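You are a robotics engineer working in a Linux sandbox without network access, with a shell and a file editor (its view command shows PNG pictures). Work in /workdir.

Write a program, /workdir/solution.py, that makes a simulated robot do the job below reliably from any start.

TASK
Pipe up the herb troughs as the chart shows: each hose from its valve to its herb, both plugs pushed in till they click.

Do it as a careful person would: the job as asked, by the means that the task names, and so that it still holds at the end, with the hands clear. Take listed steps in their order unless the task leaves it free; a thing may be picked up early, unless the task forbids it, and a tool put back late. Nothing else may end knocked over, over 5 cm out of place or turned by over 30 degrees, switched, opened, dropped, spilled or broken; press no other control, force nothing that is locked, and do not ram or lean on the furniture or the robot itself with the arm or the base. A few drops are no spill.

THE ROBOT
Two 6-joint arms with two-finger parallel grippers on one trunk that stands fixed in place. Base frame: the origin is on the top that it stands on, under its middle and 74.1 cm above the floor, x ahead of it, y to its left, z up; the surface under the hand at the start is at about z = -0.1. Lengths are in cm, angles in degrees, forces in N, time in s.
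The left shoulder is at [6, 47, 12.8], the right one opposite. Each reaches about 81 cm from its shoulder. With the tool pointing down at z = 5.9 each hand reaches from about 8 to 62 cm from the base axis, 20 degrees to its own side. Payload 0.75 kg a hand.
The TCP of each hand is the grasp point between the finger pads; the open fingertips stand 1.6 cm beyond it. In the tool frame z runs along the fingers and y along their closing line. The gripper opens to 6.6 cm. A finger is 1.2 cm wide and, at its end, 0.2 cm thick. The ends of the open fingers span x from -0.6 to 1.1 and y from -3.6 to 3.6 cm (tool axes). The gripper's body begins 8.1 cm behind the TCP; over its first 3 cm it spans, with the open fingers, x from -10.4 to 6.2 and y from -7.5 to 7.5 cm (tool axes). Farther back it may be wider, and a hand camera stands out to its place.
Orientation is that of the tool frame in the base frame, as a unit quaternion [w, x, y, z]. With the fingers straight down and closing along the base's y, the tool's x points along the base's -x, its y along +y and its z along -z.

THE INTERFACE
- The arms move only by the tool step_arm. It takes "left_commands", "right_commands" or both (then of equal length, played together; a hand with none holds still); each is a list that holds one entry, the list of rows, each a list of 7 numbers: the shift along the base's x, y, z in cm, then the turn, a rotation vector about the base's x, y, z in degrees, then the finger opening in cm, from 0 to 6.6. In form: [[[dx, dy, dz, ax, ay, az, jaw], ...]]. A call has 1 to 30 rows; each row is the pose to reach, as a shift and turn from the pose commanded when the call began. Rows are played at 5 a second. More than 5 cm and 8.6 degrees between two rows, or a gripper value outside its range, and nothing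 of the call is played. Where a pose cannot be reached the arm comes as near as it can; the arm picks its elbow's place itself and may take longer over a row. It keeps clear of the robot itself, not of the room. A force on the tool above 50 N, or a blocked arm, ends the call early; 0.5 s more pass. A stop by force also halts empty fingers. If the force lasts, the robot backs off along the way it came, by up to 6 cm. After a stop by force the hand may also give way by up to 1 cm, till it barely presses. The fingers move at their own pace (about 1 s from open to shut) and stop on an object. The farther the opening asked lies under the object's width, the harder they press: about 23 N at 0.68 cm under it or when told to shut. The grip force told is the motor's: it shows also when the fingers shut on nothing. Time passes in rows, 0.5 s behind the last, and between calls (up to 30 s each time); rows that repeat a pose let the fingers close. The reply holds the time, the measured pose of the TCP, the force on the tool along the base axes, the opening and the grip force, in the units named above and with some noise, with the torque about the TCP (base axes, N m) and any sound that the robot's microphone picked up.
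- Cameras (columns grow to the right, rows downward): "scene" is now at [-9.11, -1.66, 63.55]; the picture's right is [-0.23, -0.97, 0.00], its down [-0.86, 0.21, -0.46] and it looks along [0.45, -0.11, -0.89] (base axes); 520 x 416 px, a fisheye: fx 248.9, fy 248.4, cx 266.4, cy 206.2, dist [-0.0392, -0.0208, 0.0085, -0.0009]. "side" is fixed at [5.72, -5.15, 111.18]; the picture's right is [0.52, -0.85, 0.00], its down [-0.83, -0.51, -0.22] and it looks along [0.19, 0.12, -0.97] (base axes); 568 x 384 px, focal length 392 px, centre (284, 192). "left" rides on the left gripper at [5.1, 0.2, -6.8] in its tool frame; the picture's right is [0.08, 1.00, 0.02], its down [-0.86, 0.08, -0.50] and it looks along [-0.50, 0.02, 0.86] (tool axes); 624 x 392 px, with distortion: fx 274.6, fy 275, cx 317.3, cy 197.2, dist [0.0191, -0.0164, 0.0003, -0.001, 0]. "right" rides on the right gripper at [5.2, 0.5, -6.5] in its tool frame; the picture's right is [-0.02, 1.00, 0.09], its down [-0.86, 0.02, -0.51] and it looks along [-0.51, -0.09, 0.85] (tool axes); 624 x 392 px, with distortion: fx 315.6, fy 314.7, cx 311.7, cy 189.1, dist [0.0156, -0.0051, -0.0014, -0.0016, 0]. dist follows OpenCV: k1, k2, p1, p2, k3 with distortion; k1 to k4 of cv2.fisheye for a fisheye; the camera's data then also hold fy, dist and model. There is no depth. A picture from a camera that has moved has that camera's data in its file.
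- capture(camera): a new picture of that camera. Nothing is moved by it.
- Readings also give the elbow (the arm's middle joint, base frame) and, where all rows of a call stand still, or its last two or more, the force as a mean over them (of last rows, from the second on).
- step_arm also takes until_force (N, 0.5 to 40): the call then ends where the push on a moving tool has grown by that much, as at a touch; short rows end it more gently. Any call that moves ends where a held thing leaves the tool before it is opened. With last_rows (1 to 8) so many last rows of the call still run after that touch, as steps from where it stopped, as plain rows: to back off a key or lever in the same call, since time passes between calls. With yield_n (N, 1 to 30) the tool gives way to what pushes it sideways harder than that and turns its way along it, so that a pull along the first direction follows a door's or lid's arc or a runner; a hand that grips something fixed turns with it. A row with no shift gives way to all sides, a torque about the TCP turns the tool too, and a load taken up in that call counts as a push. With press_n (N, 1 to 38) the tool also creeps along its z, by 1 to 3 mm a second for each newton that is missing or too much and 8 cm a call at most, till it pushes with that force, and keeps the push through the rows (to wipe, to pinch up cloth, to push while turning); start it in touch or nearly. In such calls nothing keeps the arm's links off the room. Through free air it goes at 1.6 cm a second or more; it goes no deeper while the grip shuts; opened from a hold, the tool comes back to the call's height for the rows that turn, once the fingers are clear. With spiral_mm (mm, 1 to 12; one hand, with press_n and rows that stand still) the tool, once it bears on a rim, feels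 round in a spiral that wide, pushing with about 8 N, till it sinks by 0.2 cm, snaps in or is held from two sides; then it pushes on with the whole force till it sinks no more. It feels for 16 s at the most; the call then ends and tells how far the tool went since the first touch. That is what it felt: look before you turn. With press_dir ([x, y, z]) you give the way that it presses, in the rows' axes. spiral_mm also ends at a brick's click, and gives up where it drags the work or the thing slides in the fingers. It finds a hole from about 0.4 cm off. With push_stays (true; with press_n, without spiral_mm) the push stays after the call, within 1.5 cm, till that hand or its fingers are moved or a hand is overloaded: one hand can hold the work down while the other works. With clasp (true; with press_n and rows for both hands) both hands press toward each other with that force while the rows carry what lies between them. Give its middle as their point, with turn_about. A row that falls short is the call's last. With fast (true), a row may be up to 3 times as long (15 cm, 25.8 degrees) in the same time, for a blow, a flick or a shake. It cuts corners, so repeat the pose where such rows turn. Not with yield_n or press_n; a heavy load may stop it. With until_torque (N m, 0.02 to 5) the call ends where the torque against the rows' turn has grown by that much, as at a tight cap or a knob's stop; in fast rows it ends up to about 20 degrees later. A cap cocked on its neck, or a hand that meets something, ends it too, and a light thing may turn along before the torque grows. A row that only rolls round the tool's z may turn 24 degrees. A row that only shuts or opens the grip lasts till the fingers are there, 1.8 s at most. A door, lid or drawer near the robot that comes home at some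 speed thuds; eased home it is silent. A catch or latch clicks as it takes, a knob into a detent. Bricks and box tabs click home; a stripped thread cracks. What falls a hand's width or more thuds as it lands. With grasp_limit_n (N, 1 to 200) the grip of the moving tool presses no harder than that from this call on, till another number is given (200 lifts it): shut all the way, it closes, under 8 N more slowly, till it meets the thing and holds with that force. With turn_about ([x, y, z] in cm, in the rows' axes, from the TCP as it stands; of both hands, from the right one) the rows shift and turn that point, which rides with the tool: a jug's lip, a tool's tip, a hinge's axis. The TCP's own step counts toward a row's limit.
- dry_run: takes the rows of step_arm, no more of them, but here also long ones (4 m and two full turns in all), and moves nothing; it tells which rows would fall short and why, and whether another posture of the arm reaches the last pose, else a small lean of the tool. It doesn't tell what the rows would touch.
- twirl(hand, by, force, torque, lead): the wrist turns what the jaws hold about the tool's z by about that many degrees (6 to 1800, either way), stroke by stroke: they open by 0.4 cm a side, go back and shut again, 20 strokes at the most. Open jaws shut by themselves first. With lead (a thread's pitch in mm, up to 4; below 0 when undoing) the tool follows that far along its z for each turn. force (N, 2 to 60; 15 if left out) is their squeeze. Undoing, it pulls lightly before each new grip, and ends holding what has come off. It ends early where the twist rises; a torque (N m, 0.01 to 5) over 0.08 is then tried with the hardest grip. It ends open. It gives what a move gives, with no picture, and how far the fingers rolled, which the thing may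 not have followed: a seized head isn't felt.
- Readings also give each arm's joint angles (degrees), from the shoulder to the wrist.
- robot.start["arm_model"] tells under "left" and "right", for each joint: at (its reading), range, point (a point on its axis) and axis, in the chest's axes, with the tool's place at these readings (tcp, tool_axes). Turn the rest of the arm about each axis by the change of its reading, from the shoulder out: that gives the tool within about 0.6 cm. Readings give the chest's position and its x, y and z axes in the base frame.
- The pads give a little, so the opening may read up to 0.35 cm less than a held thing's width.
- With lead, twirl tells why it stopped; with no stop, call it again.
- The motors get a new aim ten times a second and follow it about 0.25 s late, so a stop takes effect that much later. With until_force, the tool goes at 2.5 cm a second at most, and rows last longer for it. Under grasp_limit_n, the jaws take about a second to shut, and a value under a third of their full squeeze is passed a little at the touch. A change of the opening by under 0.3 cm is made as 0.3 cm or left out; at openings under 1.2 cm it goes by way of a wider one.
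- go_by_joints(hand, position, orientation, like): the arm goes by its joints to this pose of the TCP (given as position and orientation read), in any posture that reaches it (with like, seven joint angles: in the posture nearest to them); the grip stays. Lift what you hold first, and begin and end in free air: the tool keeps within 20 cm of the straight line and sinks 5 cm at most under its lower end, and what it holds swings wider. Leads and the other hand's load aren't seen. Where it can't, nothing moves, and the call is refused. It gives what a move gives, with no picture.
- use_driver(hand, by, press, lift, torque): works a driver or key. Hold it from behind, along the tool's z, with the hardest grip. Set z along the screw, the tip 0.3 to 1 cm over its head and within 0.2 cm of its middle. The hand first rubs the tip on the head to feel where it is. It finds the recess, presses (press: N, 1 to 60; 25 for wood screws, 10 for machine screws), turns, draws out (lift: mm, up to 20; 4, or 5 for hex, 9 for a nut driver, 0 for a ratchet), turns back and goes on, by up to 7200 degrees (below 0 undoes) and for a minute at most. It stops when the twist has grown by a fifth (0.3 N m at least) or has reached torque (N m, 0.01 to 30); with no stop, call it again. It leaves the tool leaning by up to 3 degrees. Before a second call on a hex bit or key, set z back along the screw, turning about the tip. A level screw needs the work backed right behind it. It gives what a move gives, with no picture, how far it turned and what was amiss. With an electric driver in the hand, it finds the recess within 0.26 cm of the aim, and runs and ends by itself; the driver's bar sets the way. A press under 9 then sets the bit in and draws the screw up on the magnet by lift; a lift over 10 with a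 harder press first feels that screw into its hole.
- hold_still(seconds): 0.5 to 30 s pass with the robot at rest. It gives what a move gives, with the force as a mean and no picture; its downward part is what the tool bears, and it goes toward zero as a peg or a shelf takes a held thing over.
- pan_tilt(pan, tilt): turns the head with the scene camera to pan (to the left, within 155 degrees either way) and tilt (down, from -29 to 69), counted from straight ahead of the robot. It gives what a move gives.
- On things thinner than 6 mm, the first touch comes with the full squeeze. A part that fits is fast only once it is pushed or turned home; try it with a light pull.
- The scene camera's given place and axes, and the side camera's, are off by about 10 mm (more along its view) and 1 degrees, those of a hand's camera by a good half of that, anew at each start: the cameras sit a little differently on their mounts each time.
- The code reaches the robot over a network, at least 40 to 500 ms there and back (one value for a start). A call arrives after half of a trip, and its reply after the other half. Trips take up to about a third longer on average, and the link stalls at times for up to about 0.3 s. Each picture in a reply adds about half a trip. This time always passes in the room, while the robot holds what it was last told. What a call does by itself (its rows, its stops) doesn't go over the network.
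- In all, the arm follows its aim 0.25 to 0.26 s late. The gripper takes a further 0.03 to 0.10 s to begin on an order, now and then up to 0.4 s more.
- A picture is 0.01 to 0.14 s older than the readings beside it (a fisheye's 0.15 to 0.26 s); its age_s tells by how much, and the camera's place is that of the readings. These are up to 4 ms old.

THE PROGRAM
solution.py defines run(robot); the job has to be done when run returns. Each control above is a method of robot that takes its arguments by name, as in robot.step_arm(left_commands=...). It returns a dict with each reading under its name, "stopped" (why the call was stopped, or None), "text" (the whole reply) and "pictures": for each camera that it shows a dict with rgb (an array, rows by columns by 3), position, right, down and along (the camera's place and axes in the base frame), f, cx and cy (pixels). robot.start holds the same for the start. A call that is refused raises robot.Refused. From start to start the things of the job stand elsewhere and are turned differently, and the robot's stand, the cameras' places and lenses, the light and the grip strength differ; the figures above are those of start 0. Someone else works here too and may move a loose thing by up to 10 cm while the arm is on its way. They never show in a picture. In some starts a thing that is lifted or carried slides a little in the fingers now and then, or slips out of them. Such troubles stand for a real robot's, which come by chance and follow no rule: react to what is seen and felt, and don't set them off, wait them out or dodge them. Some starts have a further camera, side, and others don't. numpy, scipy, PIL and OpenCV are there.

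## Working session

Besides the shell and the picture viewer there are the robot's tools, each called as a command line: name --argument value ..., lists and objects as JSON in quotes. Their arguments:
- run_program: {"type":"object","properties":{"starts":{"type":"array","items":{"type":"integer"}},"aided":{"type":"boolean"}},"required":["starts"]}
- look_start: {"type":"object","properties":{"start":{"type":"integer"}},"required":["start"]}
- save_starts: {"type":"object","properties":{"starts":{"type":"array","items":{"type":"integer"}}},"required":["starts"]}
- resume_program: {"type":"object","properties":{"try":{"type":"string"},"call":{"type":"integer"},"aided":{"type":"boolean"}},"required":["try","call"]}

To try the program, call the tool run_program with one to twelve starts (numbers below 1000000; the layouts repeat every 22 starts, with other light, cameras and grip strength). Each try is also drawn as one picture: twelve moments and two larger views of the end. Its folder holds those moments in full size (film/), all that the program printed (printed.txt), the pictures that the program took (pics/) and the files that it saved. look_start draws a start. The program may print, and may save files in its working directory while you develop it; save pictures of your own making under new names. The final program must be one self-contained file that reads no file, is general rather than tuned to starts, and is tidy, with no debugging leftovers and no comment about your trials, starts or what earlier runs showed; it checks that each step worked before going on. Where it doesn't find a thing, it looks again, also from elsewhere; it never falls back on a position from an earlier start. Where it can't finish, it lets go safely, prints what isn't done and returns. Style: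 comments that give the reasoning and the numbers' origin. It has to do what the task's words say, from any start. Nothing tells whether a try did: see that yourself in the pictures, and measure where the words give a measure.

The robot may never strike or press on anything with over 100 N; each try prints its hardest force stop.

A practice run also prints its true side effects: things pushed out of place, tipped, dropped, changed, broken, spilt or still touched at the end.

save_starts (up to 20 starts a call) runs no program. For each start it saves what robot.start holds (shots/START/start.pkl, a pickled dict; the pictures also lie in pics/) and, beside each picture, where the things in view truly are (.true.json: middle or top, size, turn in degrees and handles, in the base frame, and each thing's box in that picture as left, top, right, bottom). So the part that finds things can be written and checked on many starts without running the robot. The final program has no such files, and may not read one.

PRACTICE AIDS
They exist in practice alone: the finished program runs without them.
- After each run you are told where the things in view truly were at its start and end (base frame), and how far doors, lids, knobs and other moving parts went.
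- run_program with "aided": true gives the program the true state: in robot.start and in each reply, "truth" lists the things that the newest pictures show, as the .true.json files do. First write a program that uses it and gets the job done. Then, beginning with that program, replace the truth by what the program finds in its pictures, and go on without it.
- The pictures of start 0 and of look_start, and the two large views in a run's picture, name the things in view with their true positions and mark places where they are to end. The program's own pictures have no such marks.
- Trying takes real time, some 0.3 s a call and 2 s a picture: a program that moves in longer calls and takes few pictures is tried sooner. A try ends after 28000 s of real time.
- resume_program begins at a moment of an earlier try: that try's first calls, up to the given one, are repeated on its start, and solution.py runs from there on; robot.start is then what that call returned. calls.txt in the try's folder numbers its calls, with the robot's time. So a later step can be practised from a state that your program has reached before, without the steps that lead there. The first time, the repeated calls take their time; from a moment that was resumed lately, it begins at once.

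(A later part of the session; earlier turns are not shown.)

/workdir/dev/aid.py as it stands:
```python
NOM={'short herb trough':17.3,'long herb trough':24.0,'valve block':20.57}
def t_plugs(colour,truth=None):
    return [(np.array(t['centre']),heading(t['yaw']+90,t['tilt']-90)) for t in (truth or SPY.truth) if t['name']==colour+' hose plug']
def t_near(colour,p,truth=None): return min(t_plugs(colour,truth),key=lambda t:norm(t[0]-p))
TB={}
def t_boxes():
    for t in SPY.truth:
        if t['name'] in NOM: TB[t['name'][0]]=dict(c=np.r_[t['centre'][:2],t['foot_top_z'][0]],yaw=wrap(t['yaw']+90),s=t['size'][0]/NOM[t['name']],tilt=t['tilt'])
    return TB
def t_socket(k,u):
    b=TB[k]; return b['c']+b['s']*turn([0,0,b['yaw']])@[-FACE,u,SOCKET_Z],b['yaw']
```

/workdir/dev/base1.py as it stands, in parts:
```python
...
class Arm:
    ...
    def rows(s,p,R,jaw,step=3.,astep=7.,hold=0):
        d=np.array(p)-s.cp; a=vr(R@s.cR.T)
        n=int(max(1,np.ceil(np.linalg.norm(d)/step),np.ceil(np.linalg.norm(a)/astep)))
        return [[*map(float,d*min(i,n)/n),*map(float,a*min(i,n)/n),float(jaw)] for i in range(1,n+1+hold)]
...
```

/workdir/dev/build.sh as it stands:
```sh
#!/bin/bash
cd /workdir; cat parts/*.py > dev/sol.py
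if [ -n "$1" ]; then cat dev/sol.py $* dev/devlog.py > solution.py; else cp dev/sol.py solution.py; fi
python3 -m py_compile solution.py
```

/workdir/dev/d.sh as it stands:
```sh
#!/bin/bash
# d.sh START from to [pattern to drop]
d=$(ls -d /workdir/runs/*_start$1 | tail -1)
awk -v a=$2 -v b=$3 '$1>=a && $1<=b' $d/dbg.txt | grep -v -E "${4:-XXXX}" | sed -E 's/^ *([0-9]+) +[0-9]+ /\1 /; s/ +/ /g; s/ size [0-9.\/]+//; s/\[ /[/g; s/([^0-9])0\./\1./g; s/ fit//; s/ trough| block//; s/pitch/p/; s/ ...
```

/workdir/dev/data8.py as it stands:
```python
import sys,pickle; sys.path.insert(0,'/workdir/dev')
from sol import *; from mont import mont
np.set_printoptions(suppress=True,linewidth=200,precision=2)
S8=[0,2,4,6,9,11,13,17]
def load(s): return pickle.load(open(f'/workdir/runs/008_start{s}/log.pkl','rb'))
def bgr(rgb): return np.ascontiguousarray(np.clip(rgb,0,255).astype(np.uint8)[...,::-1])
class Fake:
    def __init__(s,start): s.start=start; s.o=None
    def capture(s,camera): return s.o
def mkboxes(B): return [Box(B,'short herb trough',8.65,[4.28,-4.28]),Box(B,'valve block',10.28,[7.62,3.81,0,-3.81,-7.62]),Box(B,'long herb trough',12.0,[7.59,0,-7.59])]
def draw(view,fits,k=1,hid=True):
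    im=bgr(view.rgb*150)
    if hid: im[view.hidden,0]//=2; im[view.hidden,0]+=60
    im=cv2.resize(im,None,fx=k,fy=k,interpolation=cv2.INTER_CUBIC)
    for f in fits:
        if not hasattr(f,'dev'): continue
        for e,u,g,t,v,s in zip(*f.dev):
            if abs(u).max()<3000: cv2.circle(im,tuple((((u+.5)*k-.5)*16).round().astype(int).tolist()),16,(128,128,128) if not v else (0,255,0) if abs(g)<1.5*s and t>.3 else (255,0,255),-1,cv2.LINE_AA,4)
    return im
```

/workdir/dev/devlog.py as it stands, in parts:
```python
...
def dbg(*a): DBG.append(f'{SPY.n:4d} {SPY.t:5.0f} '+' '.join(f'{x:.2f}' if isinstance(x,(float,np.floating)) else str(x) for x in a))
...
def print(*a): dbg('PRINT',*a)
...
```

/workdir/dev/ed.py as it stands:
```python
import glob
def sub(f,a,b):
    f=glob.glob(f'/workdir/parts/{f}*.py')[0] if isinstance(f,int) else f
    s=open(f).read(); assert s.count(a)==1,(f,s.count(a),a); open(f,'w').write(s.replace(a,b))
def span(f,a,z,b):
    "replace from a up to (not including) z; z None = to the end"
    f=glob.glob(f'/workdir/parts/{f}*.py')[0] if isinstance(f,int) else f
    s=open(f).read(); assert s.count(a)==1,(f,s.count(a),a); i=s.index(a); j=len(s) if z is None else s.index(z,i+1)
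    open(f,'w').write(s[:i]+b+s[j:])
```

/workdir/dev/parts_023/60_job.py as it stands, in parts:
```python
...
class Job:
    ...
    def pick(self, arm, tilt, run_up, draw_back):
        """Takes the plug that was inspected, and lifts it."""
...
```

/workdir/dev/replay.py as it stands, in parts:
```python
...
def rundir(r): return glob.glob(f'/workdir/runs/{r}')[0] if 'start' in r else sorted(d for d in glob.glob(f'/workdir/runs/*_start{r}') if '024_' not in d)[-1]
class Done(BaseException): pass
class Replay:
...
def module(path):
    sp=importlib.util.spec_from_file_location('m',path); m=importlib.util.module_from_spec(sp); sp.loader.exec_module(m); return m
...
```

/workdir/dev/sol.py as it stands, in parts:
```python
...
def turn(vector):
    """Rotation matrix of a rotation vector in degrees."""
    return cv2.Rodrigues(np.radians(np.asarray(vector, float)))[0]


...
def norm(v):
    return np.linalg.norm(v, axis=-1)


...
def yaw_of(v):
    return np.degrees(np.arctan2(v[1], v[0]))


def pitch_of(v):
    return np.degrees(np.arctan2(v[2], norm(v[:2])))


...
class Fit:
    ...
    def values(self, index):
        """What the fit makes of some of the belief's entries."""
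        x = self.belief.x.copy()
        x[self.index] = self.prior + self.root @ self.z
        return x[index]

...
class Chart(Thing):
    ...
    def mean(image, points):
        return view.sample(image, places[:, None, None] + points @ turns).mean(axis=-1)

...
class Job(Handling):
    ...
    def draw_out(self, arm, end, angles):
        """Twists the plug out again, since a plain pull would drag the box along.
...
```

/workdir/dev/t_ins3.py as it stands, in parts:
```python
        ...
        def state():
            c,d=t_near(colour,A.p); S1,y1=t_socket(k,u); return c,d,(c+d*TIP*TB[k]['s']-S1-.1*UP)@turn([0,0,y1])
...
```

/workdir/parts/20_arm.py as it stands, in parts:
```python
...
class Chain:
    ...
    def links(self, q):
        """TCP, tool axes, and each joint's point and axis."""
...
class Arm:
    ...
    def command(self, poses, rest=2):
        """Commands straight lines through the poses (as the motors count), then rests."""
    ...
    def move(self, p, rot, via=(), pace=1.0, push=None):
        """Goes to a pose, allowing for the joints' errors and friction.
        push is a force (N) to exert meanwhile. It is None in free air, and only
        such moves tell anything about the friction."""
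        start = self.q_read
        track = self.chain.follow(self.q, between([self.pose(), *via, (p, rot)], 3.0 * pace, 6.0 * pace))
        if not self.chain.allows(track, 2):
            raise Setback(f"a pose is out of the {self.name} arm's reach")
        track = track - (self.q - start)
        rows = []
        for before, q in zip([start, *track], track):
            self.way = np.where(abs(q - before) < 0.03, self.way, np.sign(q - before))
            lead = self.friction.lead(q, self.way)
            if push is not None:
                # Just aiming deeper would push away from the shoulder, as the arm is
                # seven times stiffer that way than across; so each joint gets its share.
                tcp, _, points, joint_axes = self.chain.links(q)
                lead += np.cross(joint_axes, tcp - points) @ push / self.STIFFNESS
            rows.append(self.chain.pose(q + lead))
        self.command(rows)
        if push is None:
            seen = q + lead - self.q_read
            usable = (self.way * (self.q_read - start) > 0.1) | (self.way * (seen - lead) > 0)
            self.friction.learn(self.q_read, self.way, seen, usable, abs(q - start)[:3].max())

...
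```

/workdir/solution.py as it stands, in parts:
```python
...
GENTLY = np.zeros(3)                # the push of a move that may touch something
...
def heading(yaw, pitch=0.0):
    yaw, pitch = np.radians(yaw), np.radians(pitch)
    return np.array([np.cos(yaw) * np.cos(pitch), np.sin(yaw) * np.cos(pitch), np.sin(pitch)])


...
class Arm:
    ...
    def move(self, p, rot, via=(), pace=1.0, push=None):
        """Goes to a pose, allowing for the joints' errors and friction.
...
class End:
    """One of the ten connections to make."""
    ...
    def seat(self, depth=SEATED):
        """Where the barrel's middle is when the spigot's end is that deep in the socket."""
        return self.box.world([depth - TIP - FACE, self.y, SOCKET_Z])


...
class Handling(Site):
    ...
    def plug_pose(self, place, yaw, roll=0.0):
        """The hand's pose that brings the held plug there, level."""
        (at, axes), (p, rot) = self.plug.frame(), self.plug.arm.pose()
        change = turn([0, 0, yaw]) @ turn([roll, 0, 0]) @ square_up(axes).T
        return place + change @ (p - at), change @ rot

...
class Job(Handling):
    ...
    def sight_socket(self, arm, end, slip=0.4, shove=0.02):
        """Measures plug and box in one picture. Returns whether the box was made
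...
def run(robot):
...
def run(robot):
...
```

```bash
cd /workdir && cat dev/tr.py dev/mv.py; cat > dev/bx.py <<'E'
"""bx.py START from to: per call force, TCP, true box pose, true tip (box frame)"""
import sys,glob,pickle,numpy as np
sys.path.insert(0,'/workdir/dev')
from sol import *
np.set_printoptions(suppress=True,linewidth=200,precision=1)
d=sorted(glob.glob(f'/workdir/runs/*_start{sys.argv[1]}'))[-1]
L=pickle.load(open(d+'/log.pkl','rb'))['log']; a,b=int(sys.argv[2]),int(sys.argv[3]); arm=sys.argv[4]; name=sys.argv[5]
c0=None
for e in L:
    if not a<=e['n']<=b or 'o' not in e: continue
    o=e['o']; t=[t for t in o.get('truth',[]) if t['name'].startswith(name) and 'hose' not in t['name']]
    if t: R=turn([0,0,t[0]['yaw']+90]); c=np.r_[t[0]['centre'],t[0]['yaw'],t[0]['tilt']]; c0=c if c0 is None else c0
    if e['call']=='capture':
        if t: print('     box',np.r_[(c-c0)[:3]@R,(c-c0)[3:]])
    elif c0 is not None:
        p=np.array(o[arm+'_position']); 
        if 'p0' not in dir(): p0=p
        print(e['n'],'F',np.array(o[arm+'_contact_force'])@R,'p',(10*(p-p0))@R,len(list(e['kw'].values())[0][0]),'rows',o['time'],end='\n' if L[e['n']]['call']!='capture' else '')
E
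python3 dev/bx.py 39 289 327 right long
```

```text
"""tr.py START from to box y colour arm: truth during an insertion"""
import sys; sys.path.insert(0,'/workdir/dev')
from replay import *; from sol import *
d=rundir(sys.argv[1]); a,b=map(int,sys.argv[2:4]); key=sys.argv[4]; u=float(sys.argv[5]); col=sys.argv[6]; arm=sys.argv[7]
class S: pass
SPY=S(); exec(open('/workdir/dev/aid.py').read())
L=pickle.load(open(d+'/log.pkl','rb'))['log']; s0=None
for e in L[:b]:
    o=e.get('o',{})
    if 'truth' in o: SPY.truth=o['truth']; t_boxes()
    if e['n']<a: continue
    if e['call']=='step_arm': F=np.array(o.get(arm+'_mean force',o[arm+'_contact_force'])); P=np.array(o[arm+'_position']); q=o[arm+'_joint angles']; g=o[arm+'_gripper_force']
    if e['call']=='capture':
        so,yaw=t_socket(key,u); R=turn([0,0,yaw]); tp,td=t_near(col,so)
        if s0 is None: s0=so,yaw,P; print(q,g)
        print(e['n'],'tip',(tp+td*TIP*TB[key]['s']-so)@R,f'y{wrap(yaw_of(td)-yaw):.0f} p{pitch_of(td):.0f} box',((so-s0[0])@R).round(1),yaw-s0[1],TB[key]['tilt'],'F',(F@R).round(0))
"""mv.py START: true moves of boxes"""
import sys; sys.path.insert(0,'/workdir/dev')
from replay import *
for r in sys.argv[1:]:
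    last={}; print(r)
    for e in pickle.load(open(rundir(r)+'/log.pkl','rb'))['log']:
        for t in e.get('o',{}).get('truth',[]):
            if t['name'] in('short herb trough','long herb trough','valve block'):
                v=np.r_[t['centre'][:2],t['yaw']+90]; k=t['name'][0]
                if k in last and (abs(v-last[k][0])>[.7,.7,4]).any(): print('  ',k,last[k][1],last[k][0],'->',e['n'],v)
                last[k]=v,e['n']
     box [0. 0. 0. 0. 0.]
290 F [-4.  -6.3  0.7] p [0. 0. 0.] 3 rows 421.8     box [0. 0. 0. 0. 0.]
292 F [ 3.8  9.7 -3.6] p [ 4.2  1.  -1.2] 6 rows 423.8
293 F [ 2.8  8.8 -2.1] p [ 6.2  0.8 -0.6] 6 rows 425.5
294 F [ 3.1 10.4 -2.8] p [ 9.2  0.9 -0.5] 6 rows 427.3
295 F [ 2.8  9.6 -4.1] p [10.2  1.4 -0.3] 6 rows 429.1     box [0.5 0.1 0.  0.  0. ]
297 F [ 2.9  9.  -4.5] p [11.1  3.4  1. ] 21 rows 434.1     box [ 0.6  0.1  0.  -1.   0. ]
299 F [ 2.4  9.2 -3.8] p [13.5  3.3  0.5] 21 rows 439.1     box [ 0.7  0.2  0.  -1.   0. ]
301 F [ 2.5 10.1 -4. ] p [15.3  3.6  3.2] 21 rows 444.2     box [ 1.   0.3  0.  -1.   0. ]
     box [ 1.   0.3  0.  -1.   0. ]
304 F [ 6.2  8.  -5.7] p [-12.5   4.    1.7] 6 rows 446.4
305 F [ 4.6  8.6 -4.5] p [-18.1   4.1   0.8] 3 rows 447.6     box [ 1.   0.3  0.  -1.   0. ]
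307 F [-2.7 -2.8  1.5] p [-6.8  5.3  3.1] 3 rows 449.0     box [ 1.   0.3  0.  -1.   0. ]
309 F [-5.6 -6.5  1.8] p [3.5 3.8 3. ] 3 rows 450.4     box [ 1.   0.3  0.  -1.   0. ]
311 F [-3.2 -7.7  1.1] p [10.3  4.4  1.4] 3 rows 451.9     box [ 1.   0.3  0.  -1.   0. ]
313 F [ 2.8  7.8 -3.5] p [14.7  4.7  0.1] 6 rows 453.9
314 F [ 4.9 10.2 -4.2] p [14.7  3.1  0.1] 6 rows 455.6
315 F [ 2.3  8.8 -4.9] p [15.9  3.3  0.8] 6 rows 457.4
316 F [ 3.7  9.1 -4.8] p [18.8  4.6  1.4] 6 rows 459.2     box [ 1.3  0.3  0.  -1.   0. ]
318 F [ 4.4 10.9 -3.7] p [19.5  4.1  1.7] 21 rows 464.2     box [ 1.5  0.3  0.  -1.   0. ]
320 F [ 4.2 10.9 -3.9] p [20.7  4.6  1.5] 21 rows 469.2     box [ 1.6  0.3  0.  -1.   0. ]
322 F [ 3.9 10.8 -4. ] p [22.3  4.1  1.2] 21 rows 474.2     box [ 1.7  0.2  0.  -1.   0. ]
324 F [ 4.2 10.4 -3.8] p [25.6  3.9  2.8] 21 rows 479.3     box [ 2.1  0.2  0.  -1.   0. ]
     box [ 2.1  0.2  0.  -1.   0. ]
327 F [ 6.6  7.6 -4.3] p [-4.8  1.8  1.3] 6 rows 481.6
```

```bash
cd /workdir && python3 dev/bx.py 39 73 98 right long; echo;  python3 dev/bx.py 39 978 1035 right long; dev/d.sh 39 978 1035 'Plug|long'
```

```text
     box [0. 0. 0. 0. 0.]
74 F [-6.4 -4.4  0.4] p [0. 0. 0.] 3 rows 91.6     box [0. 0. 0. 0. 0.]
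76 F [ 6.6  6.9 -4. ] p [ 4.3 -1.3 -1.4] 6 rows 93.6
77 F [ 6.7  7.9 -2.7] p [ 5.9 -1.6 -0.2] 6 rows 95.3
78 F [ 5.9  8.4 -3.9] p [ 7.5 -0.3  0.5] 6 rows 97.1
79 F [ 3.6  7.7 -3.4] p [8.5 0.2 0.5] 6 rows 98.8     box [0. 0. 0. 0. 0.]
81 F [ 5.8  8.2 -3.6] p [8.7 0.2 1. ] 21 rows 103.8     box [0. 0. 0. 0. 0.]
83 F [ 7.3  7.3 -5.7] p [9.9 0.1 1.1] 21 rows 108.9     box [0. 0. 0. 0. 0.]
85 F [ 6.3  8.2 -3.2] p [10.6  0.1  1. ] 21 rows 113.9     box [0. 0. 0. 0. 0.]
87 F [ 5.8  8.6 -3.2] p [10.9  0.2  1.1] 21 rows 118.9     box [0. 0. 0. 0. 0.]
89 F [ 1.2  7.4 -1.6] p [12.   0.1  1. ] 21 rows 123.9     box [0. 0. 0. 0. 0.]
91 F [ 1.   8.2 -2.5] p [13.   0.1  1. ] 21 rows 128.9     box [0. 0. 0. 0. 0.]
93 F [ 3.2  5.6 -4.2] p [14.2  0.4  0.9] 21 rows 133.9     box [0. 0. 0. 0. 0.]
95 F [ 3.2  6.4 -3.4] p [16.1  0.4  1.4] 21 rows 138.9     box [0. 0. 0. 0. 0.]
97 F [ 3.7  7.2 -3. ] p [17.5  0.1  1.7] 21 rows 143.9
98 F [11.5  8.2 -3.2] p [17.3  0.2  1.5] 3 rows 145.1

     box [0. 0. 0. 0. 0.]
979 F [-6.7 -5.5  1.9] p [0. 0. 0.] 3 rows 1406.8     box [0. 0. 0. 0. 0.]
981 F [ 3.8  7.7 -2.4] p [5.9 0.7 0.6] 6 rows 1408.7
982 F [ 3.4  7.8 -1. ] p [7.4 0.4 1.3] 6 rows 1410.5
983 F [ 2.4  8.3 -0.8] p [ 9.  -0.1  2.1] 6 rows 1412.2
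984 F [ 3.5  8.4 -1.4] p [11.1 -1.1  2.4] 6 rows 1414.0     box [0.2 0.  0.  2.  0. ]
986 F [ 7.8  8.5 -3.7] p [12.5 -1.8  2.4] 21 rows 1419.0     box [0.2 0.  0.  2.  0. ]
988 F [ 3.5  8.2 -2.8] p [13.5 -2.2  2.7] 21 rows 1424.0     box [0.3 0.  0.  2.  0. ]
990 F [ 3.8  7.8 -2.9] p [13.9 -2.4  2.5] 21 rows 1429.0     box [0.3 0.  0.  3.  0. ]
992 F [ 5.4  7.7 -4.2] p [15.2 -2.3  2.6] 21 rows 1434.0     box [0.4 0.1 0.  3.  0. ]
994 F [ 3.9  8.2 -4.7] p [17.4 -3.5  2.6] 21 rows 1439.1     box [0.6 0.2 0.  5.  0. ]
996 F [ 3.4  7.2 -3. ] p [20.3 -5.5  2.8] 21 rows 1444.1     box [1.  0.2 0.  7.  0. ]
998 F [ 8.2  7.3 -6. ] p [21.8 -6.2  3. ] 21 rows 1449.4     box [ 1.3  0.5  0.  10.   0. ]
1000 F [ 8.4  7.2 -4.6] p [22.8 -5.7  2.9] 21 rows 1454.4     box [ 1.4  0.7  0.  11.   0. ]
1002 F [ 8.2  7.4 -6.3] p [26.3 -5.6  3. ] 21 rows 1459.6     box [ 1.9  1.   0.  13.   0. ]
1004 F [ 9.6  5.9 -6.3] p [28.2 -6.3  2.9] 21 rows 1464.6     box [ 2.2  1.2  0.  15.   0. ]
1006 F [ 5.4  5.5 -3.3] p [28.8 -6.1  2.8] 21 rows 1469.6     box [ 2.3  1.2  0.  15.   0. ]
1008 F [ 6.4  6.3 -5.7] p [30.9 -6.4  3.1] 21 rows 1474.6     box [ 2.4  1.3  0.  16.   0. ]
     box [ 2.4  1.3  0.  16.   0. ]
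1011 F [11.3  5.9 -3.6] p [28.  -6.9  2.9] 13 rows 1478.2     box [ 2.3  1.3  0.  16.   0. ]
1013 F [ 9.8  6.9 -3.8] p [22.5 -7.5  0. ] 13 rows 1481.7     box [ 2.3  1.3  0.  16.   0. ]
1015 F [ 9.6  4.8 -4. ] p [-9.8 -7.4 -0.5] 6 rows 1483.6
1016 F [ 8.2  6.5 -3.8] p [-10.   -5.7   2.3] 3 rows 1484.8     box [ 2.3  1.3  0.  16.   0. ]
1018 F [-8.4 -3.8  0.6] p [ 2.3 -6.2  2.4] 4 rows 1486.4     box [ 2.3  1.3  0.  16.   0. ]
1020 F [-8.8 -3.7  0.3] p [12.1 -5.2  2.4] 3 rows 1487.8     box [ 2.3  1.3  0.  16.   0. ]
1022 F [-8.7 -4.4  0.8] p [17.9 -6.6  2.9] 3 rows 1489.2     box [ 2.3  1.3  0.  16.   0. ]
1024 F [ 7.7  6.3 -3.4] p [25.9 -7.1  2.4] 6 rows 1491.2
1025 F [ 9.4  7.2 -3.3] p [27.3 -7.1  2.6] 6 rows 1493.0
1026 F [ 5.7  4.7 -0.4] p [28.8 -8.1  2.8] 6 rows 1494.8
1027 F [ 7.   5.4 -3.1] p [31.3 -7.9  2.8] 6 rows 1496.5     box [ 2.6  1.4  0.  17.   0. ]
1029 F [ 6.4  4.7 -3.2] p [33.9 -8.2  2.9] 21 rows 1501.5     box [ 2.7  1.4  0.  17.   0. ]
1031 F [ 5.2  5.2 -2.5] p [ 35.6 -10.2   3.1] 21 rows 1506.5     box [ 2.9  1.4  0.  19.   0. ]
1033 F [ 4.9  4.5 -4. ] p [ 37.  -12.9   3.2] 21 rows 1511.6     box [ 3.   1.4  0.  21.   0. ]
1035 F [ 8.4  4.5 -3.2] p [ 40.2 -14.5   3.6] 21 rows 1516.7
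978 sight [-1.3 .01 -.17] true [-1.26 -.06 -.27] y 0 p 1
980 sight [-.71 . -.14] true [-.66 -.12 -.17] y 0 p 1
980 work_in roll -10
985 sight [.09 -.06 .07] true [.14 -.01 .03] y -2 p 1
985 twist [25, -25] 1.50
987 sight [.24 -.02 .09] true [.35 -.06 .03] y -1 p 1
987 twist [25, -25] 1.50
989 sight [.32 -.02 .09] true [.35 -.02 .03] y 0 p 1
989 twist [25, -25] 1.50
991 sight [.34 -.01 .09] true [.45 .05 .03] y -1 p 1
991 twist [25, -25] 2.50
993 sight [.38 -.02 .09] true [.45 -.05 .03] y -1 p 1
993 twist [25, -25] 3.50
995 sight [.38 -.04 .09] true [.45 -.07 .03] y -2 p 1
995 twist [25, -25] 4.50
997 sight [.4 -.11 .09] true [.44 -.09 .03] y -3 p 1
997 twist [25, -25] 3.50
999 sight [.32 -.07 .1 ] true [.43 .01 .03] y -4 p 1
999 twist [25, -25] 2.50
1001 sight [.32 -.03 .1 ] true [.41 -.04 .03] y -3 p 1
1001 twist [25, -25] 3.50
1003 sight [.31 -.04 .09] true [.38 -.02 .03] y -3 p 1
1003 twist [25, -25] 2.50
1005 sight [.3 -.03 .1 ] true [.34 -.05 .03] y -2 p 1
1005 twist [25, -25] 1.50
1007 sight [.33 -.01 .09] true [.34 -.01 -.03] y -1 p 2
1007 twist [25, -25] 2.50
1009 sight [.33 -.02 .1 ] true [.41 -.02 .07] y -1 p 2
1010 sight [.32 -.01 .1 ] true [.41 -.02 .07] y -1 p 2
1010 twist [15 -15] -3.00
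1012 sight [.16 -.01 .1 ] true [.2 -.08 .03] y -1 p 1
1012 twist [15 -15] -3.00
1014 sight [-.39 -.1 -.21] true [-.33 -.17 -.27] y -1 p 1
1015 work_in -> False
1017 sight [-3.57 .15 .08] true [-3.56 .05 -.07] y 0 p 1
1019 sight [-2.35 .12 .09] true [-2.33 .09 -.07] y 0 p 1
1021 sight [-1.38 .25 .05] true [-1.39 .23 -.07] y 1 p 1
1023 sight [-.8 .15 .08] true [-.8 .11 .03] y 1 p 1
1023 work_in roll -10
1028 sight [.29 .02 .08] true [.3 .05 -.03] y 0 p 2
1028 twist [25, -25] 2.50
1030 sight [.44 -.01 .1 ] true [.47 -.09 .01] y 0 p 3
1030 twist [25, -25] 2.50
1032 sight [.48 -.04 .1 ] true [.54 -.03 .01] y -1 p 3
1032 twist [25, -25] 3.50
1034 sight [.53 -.07 .1 ] true [.58 -.07 .07] y -2 p 2
1034 twist [25, -25] 3.50
1035 heard snap
1035 work_in -> True
```

```bash
cd /workdir && cat dev/t_x.py dev/replay.py; ls runs | tail -30; ls runs/025_start39 | head; cp -r parts dev/parts_025; cp solution.py dev/sol025.py
```

```text
def work_in(self, arm, end, roll):
    (p, rot), mouth = self.line_up(arm, end, roll)
    axis = heading(end.box.yaw); arm.heard.clear(); key=end.box.name[0]
    def cycle(p,rot,mouth,amp,push):
        tw=[turn(axis*way*amp) for way in (1,-1)]
        arm.move(p,rot,via=[(mouth+t@(p-mouth),t@rot) for t in tw],push=push)
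    for depth in (-0.15,0,0.15,0.3): cycle(p+depth*axis,rot,mouth,5,np.clip(6*depth,0,4)*axis)
    s0=None; F=2.0; last=0; down=0; lastd=0
    amp=25 if self.planner.rate(arm,[(p,turn(axis*w*25)@rot) for w in(1,-1)])<np.inf else 15
    for k in range(22):
        if any('snap' in s for s in arm.heard): return True
        self.belief.loosen(self.plug.pose,[0,0.02,0,1.5,0])
        tip=self.sight_socket(arm,end,slip=1.0,shove=0.1)
        tp,td=t_near(self.plug.colour,self.plug.frame()[0]); so,yaw=t_socket(key,end.y); R=turn([0,0,yaw])
        if s0 is None: s0=so
        d=((tp+td*TIP*TB[key]['s']-so)@R)[0]; sh=((so-s0)@R)[0]
        bd=square_up(self.plug.frame()[1])[:,0]
        dbg('X',k,f'F{F:.1f}/{down} a{amp} d {d:.2f} y {wrap(yaw_of(td)-yaw):.0f} p {pitch_of(td):.0f} box {sh:.2f} bel {-9 if tip is None else tip[0]:.2f} y {wrap(yaw_of(bd)-end.box.yaw):.0f} p {pitch_of(bd):.0f}')
        if d<0.05 and k>2: break
        if sh-last<0.08 and d-lastd<0.04 and k>0: F=min(F+1,14)
        if k>=14: down=2 if k<18 else 4
        last=sh; lastd=max(d,lastd)
        rot=turn([0,0,wrap(end.box.yaw-yaw_of(axis))])@rot; axis=heading(end.box.yaw)
        at,_=arm.pose(); off=td-heading(yaw)*(td@heading(yaw))
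        p=p+axis*((at-p)@axis+0.05)+0.9*off
        mouth=p+self.plug.frame()[0]-at
        if sh>2.0:
            p=p-2.5*axis; arm.move(p,rot,pace=0.3,push=np.zeros(3)); last=-1; continue
        cycle(p,rot,mouth,amp,F*axis-down*UP)
    at, axes = arm.pose()
    for k in range(6): cycle(at-0.15*k*axis,axes,self.plug.frame()[0],15,-3*axis)
    arm.move(at - 3 * axis, axes, pace=0.3, push=np.zeros(3))
    end.misses += 1
    return False
Job.work_in=work_in
"""replay.py RUN [new] pics... : replays a run (own solution.py, or the current with 'new'), draws fits of the pics into view/a.png"""
import sys,pickle,glob,importlib.util,cv2,numpy as np
sys.path.insert(0,'/workdir/dev')
from data8 import draw; from mont import mont
def rundir(r): return glob.glob(f'/workdir/runs/{r}')[0] if 'start' in r else sorted(d for d in glob.glob(f'/workdir/runs/*_start{r}') if '024_' not in d)[-1]
class Done(BaseException): pass
class Replay:
    replay=1
    class Refused(Exception): pass
    def __init__(s,d,last=1e9):
        D=pickle.load(open(d+'/log.pkl','rb')); s.start=D['start']; s.log=D['log']; s.k=0; s.d=d; s.last=last
        s.files=sorted([f for f in glob.glob(d+'/pics/*.png') if '/000_' not in f],key=lambda f:int(f.split('/')[-1].split('_')[0]))
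    def __getattr__(s,k):
        def f(**kw):
            if s.k>=len(s.log): raise Done()
            e=s.log[s.k]; s.k+=1
            if e['call']!=k: print('diverged at',s.k,k,e['call']); raise Done()
            if 'refused' in e: raise s.Refused(e['refused'])
            o=e['o']
            if k=='capture':
                if o['pic']>s.last: raise Done()
                for c,p in o['pictures'].items(): p['rgb']=cv2.imread(s.files[o['pic']-1])[...,::-1].copy()
            return o
        return f
def module(path):
    sp=importlib.util.spec_from_file_location('m',path); m=importlib.util.module_from_spec(sp); sp.loader.exec_module(m); return m
if __name__=='__main__':
    d=rundir(sys.argv[1]); new='new' in sys.argv; pics=[int(a) for a in sys.argv[2:] if a.isdigit()]
    m=module('/workdir/solution.py' if new else d+'/solution.py'); got={}
    def ov(fit):
        if m.SPY.pic in pics: got.setdefault(m.SPY.pic,[]).append(fit)
    m.OV=ov
    try: m.run(Replay(d,max(pics) if pics else 1e9))
    except Done: pass
    open('/workdir/view/dbg.txt','w').write('\n'.join(m.DBG)+'\n')
    if got: mont([draw(f[0].view,f) for f in got.values()],'/workdir/view/a.png',min(2,len(got)) if len(got)<5 else 3,1.0,[str(k) for k in got])
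012_start2
013_start24
013_start46
014_start46
015_start24
015_start46
015_start68
016_start24
017_start24
018_start24
018_start46
019_start24
019_start90
020_start24
021_start24
021_start26
021_start28
021_start31
022_start24
022_start31
023_start22
023_start28
023_start31
023_start33
023_start35
023_start39
024_start22
025_start22
025_start28
025_start39
calls.txt
dbg.txt
film
film.png
log.pkl
pics
printed.txt
solution.py
```

```bash
cd /workdir && cat > dev/state.py <<'E'
"""state.py RUNDIR CALL: freezes the Job's state after that call into dev/blob.py (use restore(robot) in a resumed test)"""
import sys,base64,zlib,copy; sys.path.insert(0,'/workdir/dev')
from replay import *
d=rundir(sys.argv[1]); n=int(sys.argv[2]); m=module(d+'/solution.py'); J=[]
init=m.Job.__init__
def i2(s,r): J.append(s); init(s,r)
m.Job.__init__=i2
S={}
def freeze():
    j=J[0]; pick=lambda o,ks:{k:copy.deepcopy(getattr(o,k)) for k in ks.split() if hasattr(o,k)}
    st={k:v for k,v in R.start.items() if k not in('text',)}; st['pictures']={c:{a:b for a,b in p.items() if a!='rgb'} for c,p in st['pictures'].items()}
    S.update(start=st,x=j.belief.x.copy(),cov=j.belief.cov.copy(),arms=[(pick(a,'way q_read aim jaw opening table_colour bias'),pick(a.friction,'state cov')) for a in j.arms],
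      boxes=[pick(b,'filled labels marks') for b in j.boxes],ends=[(e.colour,j.boxes.index(e.box),e.y,pick(e,'clicked pulled setbacks misses')) for e in j.ends],
      plug=(j.plug.colour,j.plug.arm and j.plug.arm.name),TB=m.TB,truth=m.SPY.truth)
class R2(Replay):
    def __getattr__(s,k):
        f=Replay.__getattr__(s,k)
        def g(**kw):
            if s.k>=n: freeze(); raise Done()
            return f(**kw)
        return g
R=R2(d)
try: m.run(R)
except Done: pass
open('/workdir/dev/blob.py','w').write('BLOB='+repr(base64.b64encode(zlib.compress(pickle.dumps(S))))+'''
def restore(robot):
    import base64,zlib,pickle
    S=pickle.loads(zlib.decompress(base64.b64decode(BLOB))); robot.start=S['start']; j=Job(robot); robot.truth=S['truth']; TB.update(S['TB'])
    n=len(S['x']); j.belief.x[:n]=S['x']; j.belief.cov[:n,:n]=S['cov']
    for a,(u,v) in zip(j.arms,S['arms']): a.__dict__.update(u); a.friction.__dict__.update(v)
    for b,u in zip(j.boxes,S['boxes']): b.__dict__.update(u)
    for c,k,y,u in S['ends']: j.ends.append(End(c,j.boxes[k],y)); j.ends[-1].__dict__.update(u)
    j.plug.colour=S['plug'][0]; j.plug.arm=S['plug'][1] and j.arms[S['plug'][1]=='right']
    return j
def the_end(j,s): return [e for e in j.ends if e.colour[0]+e.box.name[0]==s][0]
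''')
print('ok',S['plug'])
E
cat > dev/x.sh <<'E'
#!/bin/bash
/workdir/dev/build.sh dev/aid.py dev/t_job.py dev/blob.py ${1:-dev/t_x.py}
E
chmod +x dev/x.sh
time python3 dev/state.py 025_start39 283
cat > dev/t_x.py <<'E'
def test(robot):
    j=restore(robot); e=the_end(j,'wl'); arm=j.plug.arm; roll=-10
    aside=np.array([0,0,.1])
    def to(depth,push=None): arm.move(*j.plug_pose(e.seat(depth)+turn([0,0,e.box.yaw])@aside,e.box.yaw,roll),pace=.4,push=push)
    for d in (-3.5,-2.3,-1.3,-.7,-.35): to(d); j.sight_socket(arm,e)
    p,rot=j.plug_pose(e.seat(0)+turn([0,0,e.box.yaw])@aside,e.box.yaw,roll); ax=heading(e.box.yaw)
    for d in np.arange(-.15,1.4,.15):
        arm.move(p+d*ax,rot,push=GENTLY); j.sight_socket(arm,e,slip=1,shove=.1)
E
dev/x.sh
```

```text
ok ('white', 'right')
real	0m31.459s
user	0m34.813s
sys	0m1.765s
```

resume_program --try "025_start39" --call 283 --aided true

```text
start 39: the program ran to its end; ended at 438 s after 32 calls; force stops 0; side effects: drip white hose b is still touched; picture: runs/026_start39/film.png
truly, at the start (base frame, cm): drip hose with red plugs middle [28.3, 36.8, 0.2]; red hose plug middle [39.4, 34.3, 0.5], turned -131.0 degrees; red hose plug middle [37.7, 28.3, 0.5], turned -112.0 degrees; drip hose with blue plugs middle [30.4, 14.7, 0.2]; blue hose plug middle [37.2, 26.1, 0.5], turned -58.0 degrees; blue hose plug middle [44.6, 12.9, 0.5], turned -77.0 degrees; drip hose with yellow plugs middle [26.6, -2.3, 0.2]; yellow hose plug middle [34.9, 7.6, 0.5], turned -64.0 degrees; yellow hose plug middle [39.4, -1.8, 0.5], turned -64.0 degrees; drip hose with white plugs middle [20.5, -4.3, 0.3]; white hose plug middle [32.9, -1.2, 0.6], turned -98.0 degrees; white hose plug middle [30.9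, -12.6, 0.5], turned -108.0 degrees; drip hose with orange plugs middle [18.2, -15.5, 0.2]; orange hose plug middle [29.6, -15.2, 0.5], turned -119.0 degrees; orange hose plug middle [28.9, -23.4, 0.5], turned -104.0 degrees; long herb trough middle [44.3, -24.7, 6.3], turned -88.0 degrees
truly, at the end (base frame, cm): drip hose with red plugs middle [28.3, 36.8, 0.2]; red hose plug middle [39.4, 34.3, 0.5], turned -131.0 degrees; red hose plug middle [37.7, 28.3, 0.5], turned -112.0 degrees; drip hose with blue plugs middle [30.4, 14.7, 0.2]; blue hose plug middle [37.2, 26.1, 0.5], turned -58.0 degrees; blue hose plug middle [44.6, 12.9, 0.5], turned -77.0 degrees; drip hose with yellow plugs middle [26.6, -2.3, 0.2]; yellow hose plug middle [34.9, 7.6, 0.5], turned -64.0 degrees; yellow hose plug middle [39.4, -1.8, 0.5], turned -64.0 degrees; drip hose with white plugs middle [25.8, -16.1, 1.3]; white hose plug middle [32.9, -2.1, 0.6], turned -53.0 degrees; white hose plug middle [39.2, -24.0, 4.2], turned -93.0 degrees; drip hose with orange plugs middle [38.7, -17.8, 1.1]; orange hose plug middle [53.6, -16.4, 0.7], turned -160.0 degrees; orange hose plug middle [39.5, -31.4, 4.3], turned -96.0 degrees; long herb trough middle [45.9, -24.4, 6.3], turned -94.0 degrees
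```

```bash
cd /workdir && python3 dev/bx.py 39 0 40 right long; dev/d.sh 39 0 40 'Plug|long'
```

```text
1 F [-0.9  1.7  4.6] p [0. 0. 0.] 5 rows 417.4     box [0. 0. 0. 0. 0.]
3 F [-5.6 -6.8  1.5] p [11.7  1.1  0.6] 3 rows 418.8     box [0. 0. 0. 0. 0.]
5 F [-4.8 -7.1  2.3] p [21.6  0.8  0.5] 3 rows 420.1     box [0. 0. 0. 0. 0.]
7 F [-5.4 -6.6  1.5] p [27.4  0.5  0.8] 3 rows 421.5     box [0. 0. 0. 0. 0.]
9 F [-6.4 -6.7  2. ] p [31.  -0.1 -0.4] 3 rows 422.8     box [0. 0. 0. 0. 0.]
11 F [-5.4 -6.8  1.8] p [33.4  0.7 -0.7] 3 rows 424.2     box [0. 0. 0. 0. 0.]
13 F [-7.9 -6.6  2.1] p [34.3  1.4 -1.1] 3 rows 425.7     box [0.1 0.  0.  0.  0. ]
15 F [-4.1 -2.2 -5.9] p [35.8  1.7 -0.9] 3 rows 427.1     box [0.3 0.1 0.  0.  0. ]
17 F [-3.6 -3.9 -7.2] p [36.6  2.1  0.4] 3 rows 428.4     box [0.3 0.1 0.  0.  0. ]
19 F [-4.9  0.2  6.1] p [37.7  1.7 -0.5] 3 rows 429.8     box [0.4 0.1 0.  0.  0. ]
21 F [-8.7 -7.7  3.3] p [39.8  2.5 -0.8] 3 rows 431.2     box [ 0.6  0.1  0.  -1.   0. ]
23 F [ 1.2  8.9 -2.6] p [40.3  2.5 -1. ] 3 rows 432.6     box [ 0.6  0.1  0.  -1.   0. ]
25 F [-8.5 -7.1  1.3] p [42.2  2.5 -1.1] 3 rows 433.9     box [ 0.8  0.2  0.  -1.   0. ]
27 F [-8.3 -8.6  1.2] p [44.1  3.1 -1.1] 3 rows 435.3     box [ 1.   0.2  0.  -1.   0. ]
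29 F [-8.6 -7.8  0.2] p [46.2  3.8 -0.6] 3 rows 436.7     box [ 1.2  0.2  0.  -1.   0. ]
31 F [ 1.8  8.1 -3. ] p [47.7  3.5 -0.4] 3 rows 438.1     box [ 1.4  0.2  0.  -1.   0. ]
2 sight [-3.42 -.01 .15] true [-3.26 .01 .1 ] y 1 p 0
4 sight [-2.29 .1 .21] true [-2.16 .03 .1 ] y 0 p 0
6 sight [-1.31 .06 .16] true [-1.16 .09 .1 ] y 0 p 0
8 sight [-.72 .04 .18] true [-.56 .02 .1 ] y 0 p 0
10 sight [-.35 -.01 .06] true [-.25 -.07 -. ] y 0 p 0
12 sight [-.15 .04 .03] true [-.06 .04 -. ] y 0 p 0
14 sight [-.09 .09 . ] true [.04 .05 -.1 ] y 0 p 0
16 sight [-.08 .1 .02] true [-.06 .04 -.1 ] y 0 p 0
18 sight [-.06 .1 .1 ] true [.04 .05 -. ] y 0 p 0
20 sight [-.02 .07 .06] true [.04 .05 .03] y 0 p 1
22 sight [-.01 .05 .05] true [.04 -.03 -.03] y 1 p 2
24 sight [-.03 .04 .05] true [.14 -.02 -.03] y 1 p 2
26 sight [-.01 .04 .06] true [.04 -.03 -.03] y 1 p 2
28 sight [. .06 .06] true [.04 -.03 -.03] y 1 p 2
30 sight [.01 .07 .08] true [.03 .07 -.03] y 1 p 2
32 sight [.01 .05 .09] true [.04 -.03 -.03] y 1 p 2
32 END cpu 2.20 pics 16
```

```bash
cd /workdir && cat > dev/ins.py <<'E'
"""ins.py RUNNO: one line per insertion try: belief before; then depth(y,z) in 0.1 mm"""
import sys,glob,re,numpy as np
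def vec(s): return np.array(s.split(),float)
for d in sorted(glob.glob(f'/workdir/runs/{int(sys.argv[1]):03d}_start*'),key=lambda d:int(d.split('start')[-1])):
    if sys.argv[2:] and d.split('start')[-1] not in sys.argv[2:]: continue
    print(d[-8:]); cur=None; arm=name=''; last=None
    for l in open(d+'/dbg.txt'):
        w=l.split()
        if ' PICK' in l: arm=w[3][0]+w[-1]
        if 'CONNECT' in l: name=w[4][0]+w[8][0]
        if 'work_in roll' in l: F=0; cur=[]; head=f'{w[0]} {name} {arm} r{w[4]}'; pre=last
        if ' twist ' in l and float(w[-1])>0: F=max(F,float(w[-1]))
        if ' sight ' in l:
            last=vec(re.findall(r'\[([^\]]*)\]',l)[0])
            if cur is not None: cur.append(last)
        if cur is not None and ('work_in ->' in l or 'PRINT' in l):
            f=lambda v:','.join(f'{100*x:.0f}' for x in v[1:]); ins=[c for c in cur if c[0]>.2]
            print(' ',head,f'({f(pre)})',f'({f(cur[0])})' if cur else '',' '.join(f'{10*b[0]:.0f}' for b in cur),f'in({f(np.mean(ins,0))})' if ins else '','F',F,w[-1] if w[-1]!='True' else ''); cur=None
E
python3 dev/ins.py 25 28 39
```

```text
_start28
  75 yv l35 r0 (-6,9) (-0,7) 3 4 6 6 7 8 in(-0,7) F 2.5 
  122 yl r28 r30 (-0,-10) (-0,10) -0 -0 1 2 2 2 3 3 3 4 4 5 6 7 in(-6,12) F 7.5 
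  185 wl r28 r10 (-1,-2) (-1,8) 1 3 4 5 5 6 8 in(-3,12) F 3.5 
  240 wv r35 r10 (-4,-4) (3,8) 2 4 5 6 7 8 in(2,9) F 2.5 
  287 ol r35 r0 (-3,1) (3,4) 2 4 5 6 7 8 in(3,7) F 3.5 
  334 ov r35 r0 (1,10) (3,6) 2 5 6 7 8 in(2,7) F 2.5 
  383 bv l42 r0 (-3,6) (2,5) 3 5 6 7 in(2,5) F 2.5 
  426 bs l28 r0 (-7,0) (-2,6) 3 5 6 7 in(-2,7) F 2.5 
  480 rs l28 r0 (-2,0) (-1,9) 4 5 7 in(0,9) F 2.5 
  523 rv l35 r0 (-2,-1) (1,4) 3 5 6 7 in(1,5) F 2.5 
_start39
  75 ol r28 r-10 (2,10) (7,12) 1 1 2 3 3 4 5 6 8 in(4,12) F 4.5 
  132 ov r35 r40 (-6,3) (5,2) -0 0 1 3 3 4 5 6 10 18 26 35 42 52 59 66 74 82 90 97 97 86 74 63 51 39 28 15 3 -8 in(75,10) F 5.5 False
  233 ov l48 r-30 (-9,25) (0,10) 4 3 5 7 in(-1,24) F 3.5 pose
  291 wl r35 r-10 (-1,-1) (5,1) -0 -1 -0 -1 -1  F 3.5 False
  312 wl r35 r-10 (8,12) (7,7) 0 -1 -0 -0 -0 -1  F 5.5 False
  335 wl r35 r-10 (-5,-11) (1,0) -0 -1 -1 -1 -1  F 3.5 False
  381 yl r35 r0 (-1,3) (-2,-0) 0 -0 -1 -2  F 3.5 False
  400 yl r35 r0 (0,13) (-7,5) -0 -1 -2 -2 -2 -2  F 3.5 False
  423 yl r35 r0 (10,-16) (-6,-6) -0 -1 -1  F 1.5 False
  466 yl r35 r0 (26,8) (4,-2) 0 -0 -2 -2 -2  F 2.5 False
  487 yl r35 r0 (-16,-3) (-6,-3) -1 -1 -1 -1 -1  F 3.5 False
  508 yl r35 r0 (-2,-8) (0,-6) -0 -0 -1 -2  F 2.5 False
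  554 rs l28 r0 (0,-1) (-1,8) 4 5 6 8 in(-1,8) F 2.5 
  618 bv l48 r-20 (11,1) (11,12) -1 -1 -0 0 0 2 2 -3  F 4.5 False
  645 bv l48 r-20 (1,15) (3,5) 0 0 0 0 -1 0 0  F 5.5 False
  670 bv l48 r-20 (8,-9) (-4,4) 0 -1 -1 0 1 0 0  F 4.5 False
  739 bv r48 r30 (30,1) (40,-33) -2 -2  F 0 False
  756 bv r48 r30 (-15,-2) (28,-29) -2 -2 -3  F 2.5 False
  781 bv r48 r30 (-3,6) (-2,3) 1 2 3 4 4 5 8 8 7 6 in(-2,2) F 6.5 reach
  865 wl r35 r0 (18,2) (2,7) 0 0 1 2 2 -3  F 4.5 False
  888 wl r35 r0 (-17,1) (-7,7) 0 0 1 -0 1 1  F 3.5 False
  911 wl r35 r0 (-2,1) (-5,9) 1 -0 0 1 1  F 3.5 False
  959 wl r35 r-10 (-6,18) (2,8) 0 0 1 -0 -0  F 4.5 False
  980 wl r35 r-10 (0,-14) (-6,7) 1 2 3 3 4 4 4 3 3 3 3 3 3 3 2 -4 in(-3,9) F 4.5 False
  1023 wl r35 r-10 (15,8) (2,8) 3 4 5 5 in(-2,10) F 3.5 
  1068 yl r28 r0 (-5,14) (3,7) 2 2 3 5 5 7 7 8 8 9 in(14,10) F 6.5 
```

```bash
cd /workdir
python3 - <<'E'
import sys; sys.path.insert(0,'dev')
from ed import *
span(20,"        rows = []\n        for before, q in zip","        if push is None:\n            seen","""        rows = []
        for before, q in zip([start, *track], track):
            way, self.way = self.way, np.where(abs(q - before) < 0.03, self.way, np.sign(q - before))
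            lead = self.friction.lead(q, self.way)
            if push is not None:
                # Just aiming deeper would push away from the shoulder, as the arm is
                # seven times stiffer that way than across; so each joint gets its share.
                tcp, _, points, joint_axes = self.chain.links(q)
                lead += np.cross(joint_axes, tcp - points) @ push / self.STIFFNESS
            if pace < 1 and (way != self.way).sum() > bool(rows):
                # Joints that turn back take up their lead first, or the wrist would run ahead.
                rows.append(self.chain.pose(before + lead))
            rows.append(self.chain.pose(q + lead))
        self.command(rows)
""")
E
grep -n "if push is None" parts/20_arm.py
cat > dev/t_x.py <<'E'
def swing(angles,step):
    out=[]
    for a,b in zip([0,*angles],[*angles,0]):
        n=int(np.ceil(abs(b-a)*1.57/step))+1
        out+=list(a+(b-a)*(1-np.cos(np.pi*np.arange(1,n+1)/n))/2)
    return out[:-1]
def twist(self, arm, pose, angles, push, step=5.5):
    lever, axis = arm.pose()[0] - self.plug.place, heading(yaw_of(self.plug.way))
    rolls = [turn(angle * axis) for angle in swing(angles,step)]
    arm.move(*pose, via=[(pose[0] - lever + roll @ lever, roll @ pose[1]) for roll in rolls], pace=.99, push=push * axis)
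def tbox(e):
    t_boxes(); so,yaw=t_socket(e.box.name[0],e.y); return np.r_[so[:2],yaw]
def trial(j,arm,e,roll,angles,step,F,n=7):
    aside=np.array([0,0,.08])
    def pose(depth): return j.plug_pose(e.seat(depth)+turn([0,0,e.box.yaw])@aside,e.box.yaw,roll)
    for d in (-2.3,-1.3,-.7,-.3): arm.move(*pose(d),pace=.4); tip=j.sight_socket(arm,e)[1]
    arm.move(*pose(0.05),pace=.4,push=GENTLY); s0=e.seat(); y0=e.box.yaw; o=f'{angles} s{step} F{F} pre {tip}:'
    rot=pose(0)[1]; yaw=e.box.yaw
    for k in range(n+1):
        tip=j.sight_socket(arm,e,slip=1,shove=.1)[1]; o+=f' {100*tip[0]:.0f}/{100*(e.seat()-s0)@heading(y0):.0f}'
        if tip[0]>.5 or k==n or norm(e.seat()-s0)>1.5: break
        rot, yaw = turn([0, 0, e.box.yaw - yaw]) @ rot, e.box.yaw
        twist(j,arm,(arm.pose()[0],rot),np.array(angles)*(-1)**k,F,step)
    dbg('X',o,'| side %.2f yaw %.1f pitch %.1f'%((e.seat()-s0)@heading(y0+90),e.box.yaw-y0,pitch_of(j.plug.way)),tip)
    arm.move(arm.pose()[0]+s0-e.seat(),turn([0,0,y0-yaw])@rot,pace=.1,push=-2*heading(y0))
    tip=j.sight_socket(arm,e,slip=1,shove=.7)[1]; dbg('X back',tip,(e.seat()-s0)@heading(y0))
    j.draw_out(arm,e,(15,-15))
def test(robot):
    j=restore(robot); e=the_end(j,'wl'); arm=j.plug.arm
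    for v in [((22,-22),5.5,2),((22,-22),2.5,2),((8,-8,8,-8),2.5,2),((22,-22),2.5,1),((22,-22),2.5,3)]: trial(j,arm,e,-10,*v)
E
dev/x.sh
```

```text
213:        if push is None:
```

resume_program --try "025_start39" --call 283 --aided true

```text
start 39: the program ran to its end; ended at 941 s after 196 calls; force stops 0; side effects: drip white hose b is still touched; picture: runs/027_start39/film.png
truly, at the start (base frame, cm): drip hose with red plugs middle [28.3, 36.8, 0.2]; red hose plug middle [39.4, 34.3, 0.5], turned -131.0 degrees; red hose plug middle [37.7, 28.3, 0.5], turned -112.0 degrees; drip hose with blue plugs middle [30.4, 14.7, 0.2]; blue hose plug middle [37.2, 26.1, 0.5], turned -58.0 degrees; blue hose plug middle [44.6, 12.9, 0.5], turned -77.0 degrees; drip hose with yellow plugs middle [26.6, -2.3, 0.2]; yellow hose plug middle [34.9, 7.6, 0.5], turned -64.0 degrees; yellow hose plug middle [39.4, -1.8, 0.5], turned -64.0 degrees; drip hose with white plugs middle [20.5, -4.3, 0.3]; white hose plug middle [32.9, -1.2, 0.6], turned -98.0 degrees; white hose plug middle [30.9, -12.6, 0.5], turned -108.0 degrees; drip hose with orange plugs middle [18.2, -15.5, 0.2]; orange hose plug middle [29.6, -15.2, 0.5], turned -119.0 degrees; orange hose plug middle [28.9, -23.4, 0.5], turned -104.0 degrees; long herb trough middle [44.3, -24.7, 6.3], turned -88.0 degrees
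truly, at the end (base frame, cm): drip hose with red plugs middle [28.3, 36.8, 0.2]; red hose plug middle [39.4, 34.3, 0.5], turned -131.0 degrees; red hose plug middle [37.7, 28.3, 0.5], turned -112.0 degrees; drip hose with blue plugs middle [30.4, 14.7, 0.2]; blue hose plug middle [37.2, 26.1, 0.5], turned -58.0 degrees; blue hose plug middle [44.6, 12.9, 0.5], turned -77.0 degrees; drip hose with yellow plugs middle [26.6, -2.3, 0.2]; yellow hose plug middle [34.9, 7.6, 0.5], turned -64.0 degrees; yellow hose plug middle [39.4, -1.8, 0.5], turned -64.0 degrees; drip hose with white plugs middle [24.5, -16.0, 1.4]; white hose plug middle [33.2, -3.3, 0.6], turned -51.0 degrees; white hose plug middle [37.0, -22.9, 4.1], turned -95.0 degrees; drip hose with orange plugs middle [40.2, -17.4, 1.1]; orange hose plug middle [55.3, -15.5, 0.7], turned -155.0 degrees; orange hose plug middle [41.4, -30.9, 4.3], turned -97.0 degrees; long herb trough middle [47.9, -24.1, 6.3], turned -96.0 degrees
```

```bash
cd /workdir && grep -h -E ' X |Error|Setback|heard' $(ls -d runs/*_start39 | tail -1)/dbg.txt
```

```text
  31   483 X (22, -22) s5.5 F2 pre [-0.33  0.06  0.18]: -7/1 -10/12 -9/24 -15/33 -10/41 -11/49 -5/55 -10/69 | side 0.41 yaw -2.3 pitch -0.2 [-0.1   0.09  0.19]
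  33   485 X back [-1.03 -0.14  0.01] 0.78
  73   600 X (22, -22) s2.5 F2 pre [-0.35 -0.05  0.02]: -9/-1 -13/9 -7/17 -7/21 -10/32 -5/37 -7/48 -9/55 | side 0.00 yaw 0.1 pitch 3.4 [-0.09 -0.06  0.02]
  75   602 X back [-0.91 -0.05 -0.32] 0.58
 108   702 X (8, -8, 8, -8) s2.5 F2 pre [-0.33 -0.09  0.04]: -7/1 -14/5 -10/7 -21/9 -24/12 -25/15 -24/21 -37/21 | side -0.01 yaw 0.1 pitch 0.4 [-0.37 -0.76  0.13]
 110   704 X back [-1.08 -0.85 -0.09] 0.22
 150   820 X (22, -22) s2.5 F1 pre [-0.34  0.05  0.12]: -12/0 -19/2 -15/6 -16/7 -11/11 -13/14 -7/18 -15/20 | side 0.11 yaw -0.4 pitch 2.9 [-0.15 -0.04 -0.05]
 152   821 X back [-0.54 -0.09 -0.25] 0.21
 192   936 X (22, -22) s2.5 F3 pre [-0.25 -0.05  0.13]: -9/2 -10/21 -7/30 -5/39 -3/53 -6/69 -5/84 -3/100 | side 0.12 yaw -0.4 pitch -2.6 [-0.03 -0.05  0.17]
 194   938 X back [-1.29  0.09 -0.03] 1.09
```

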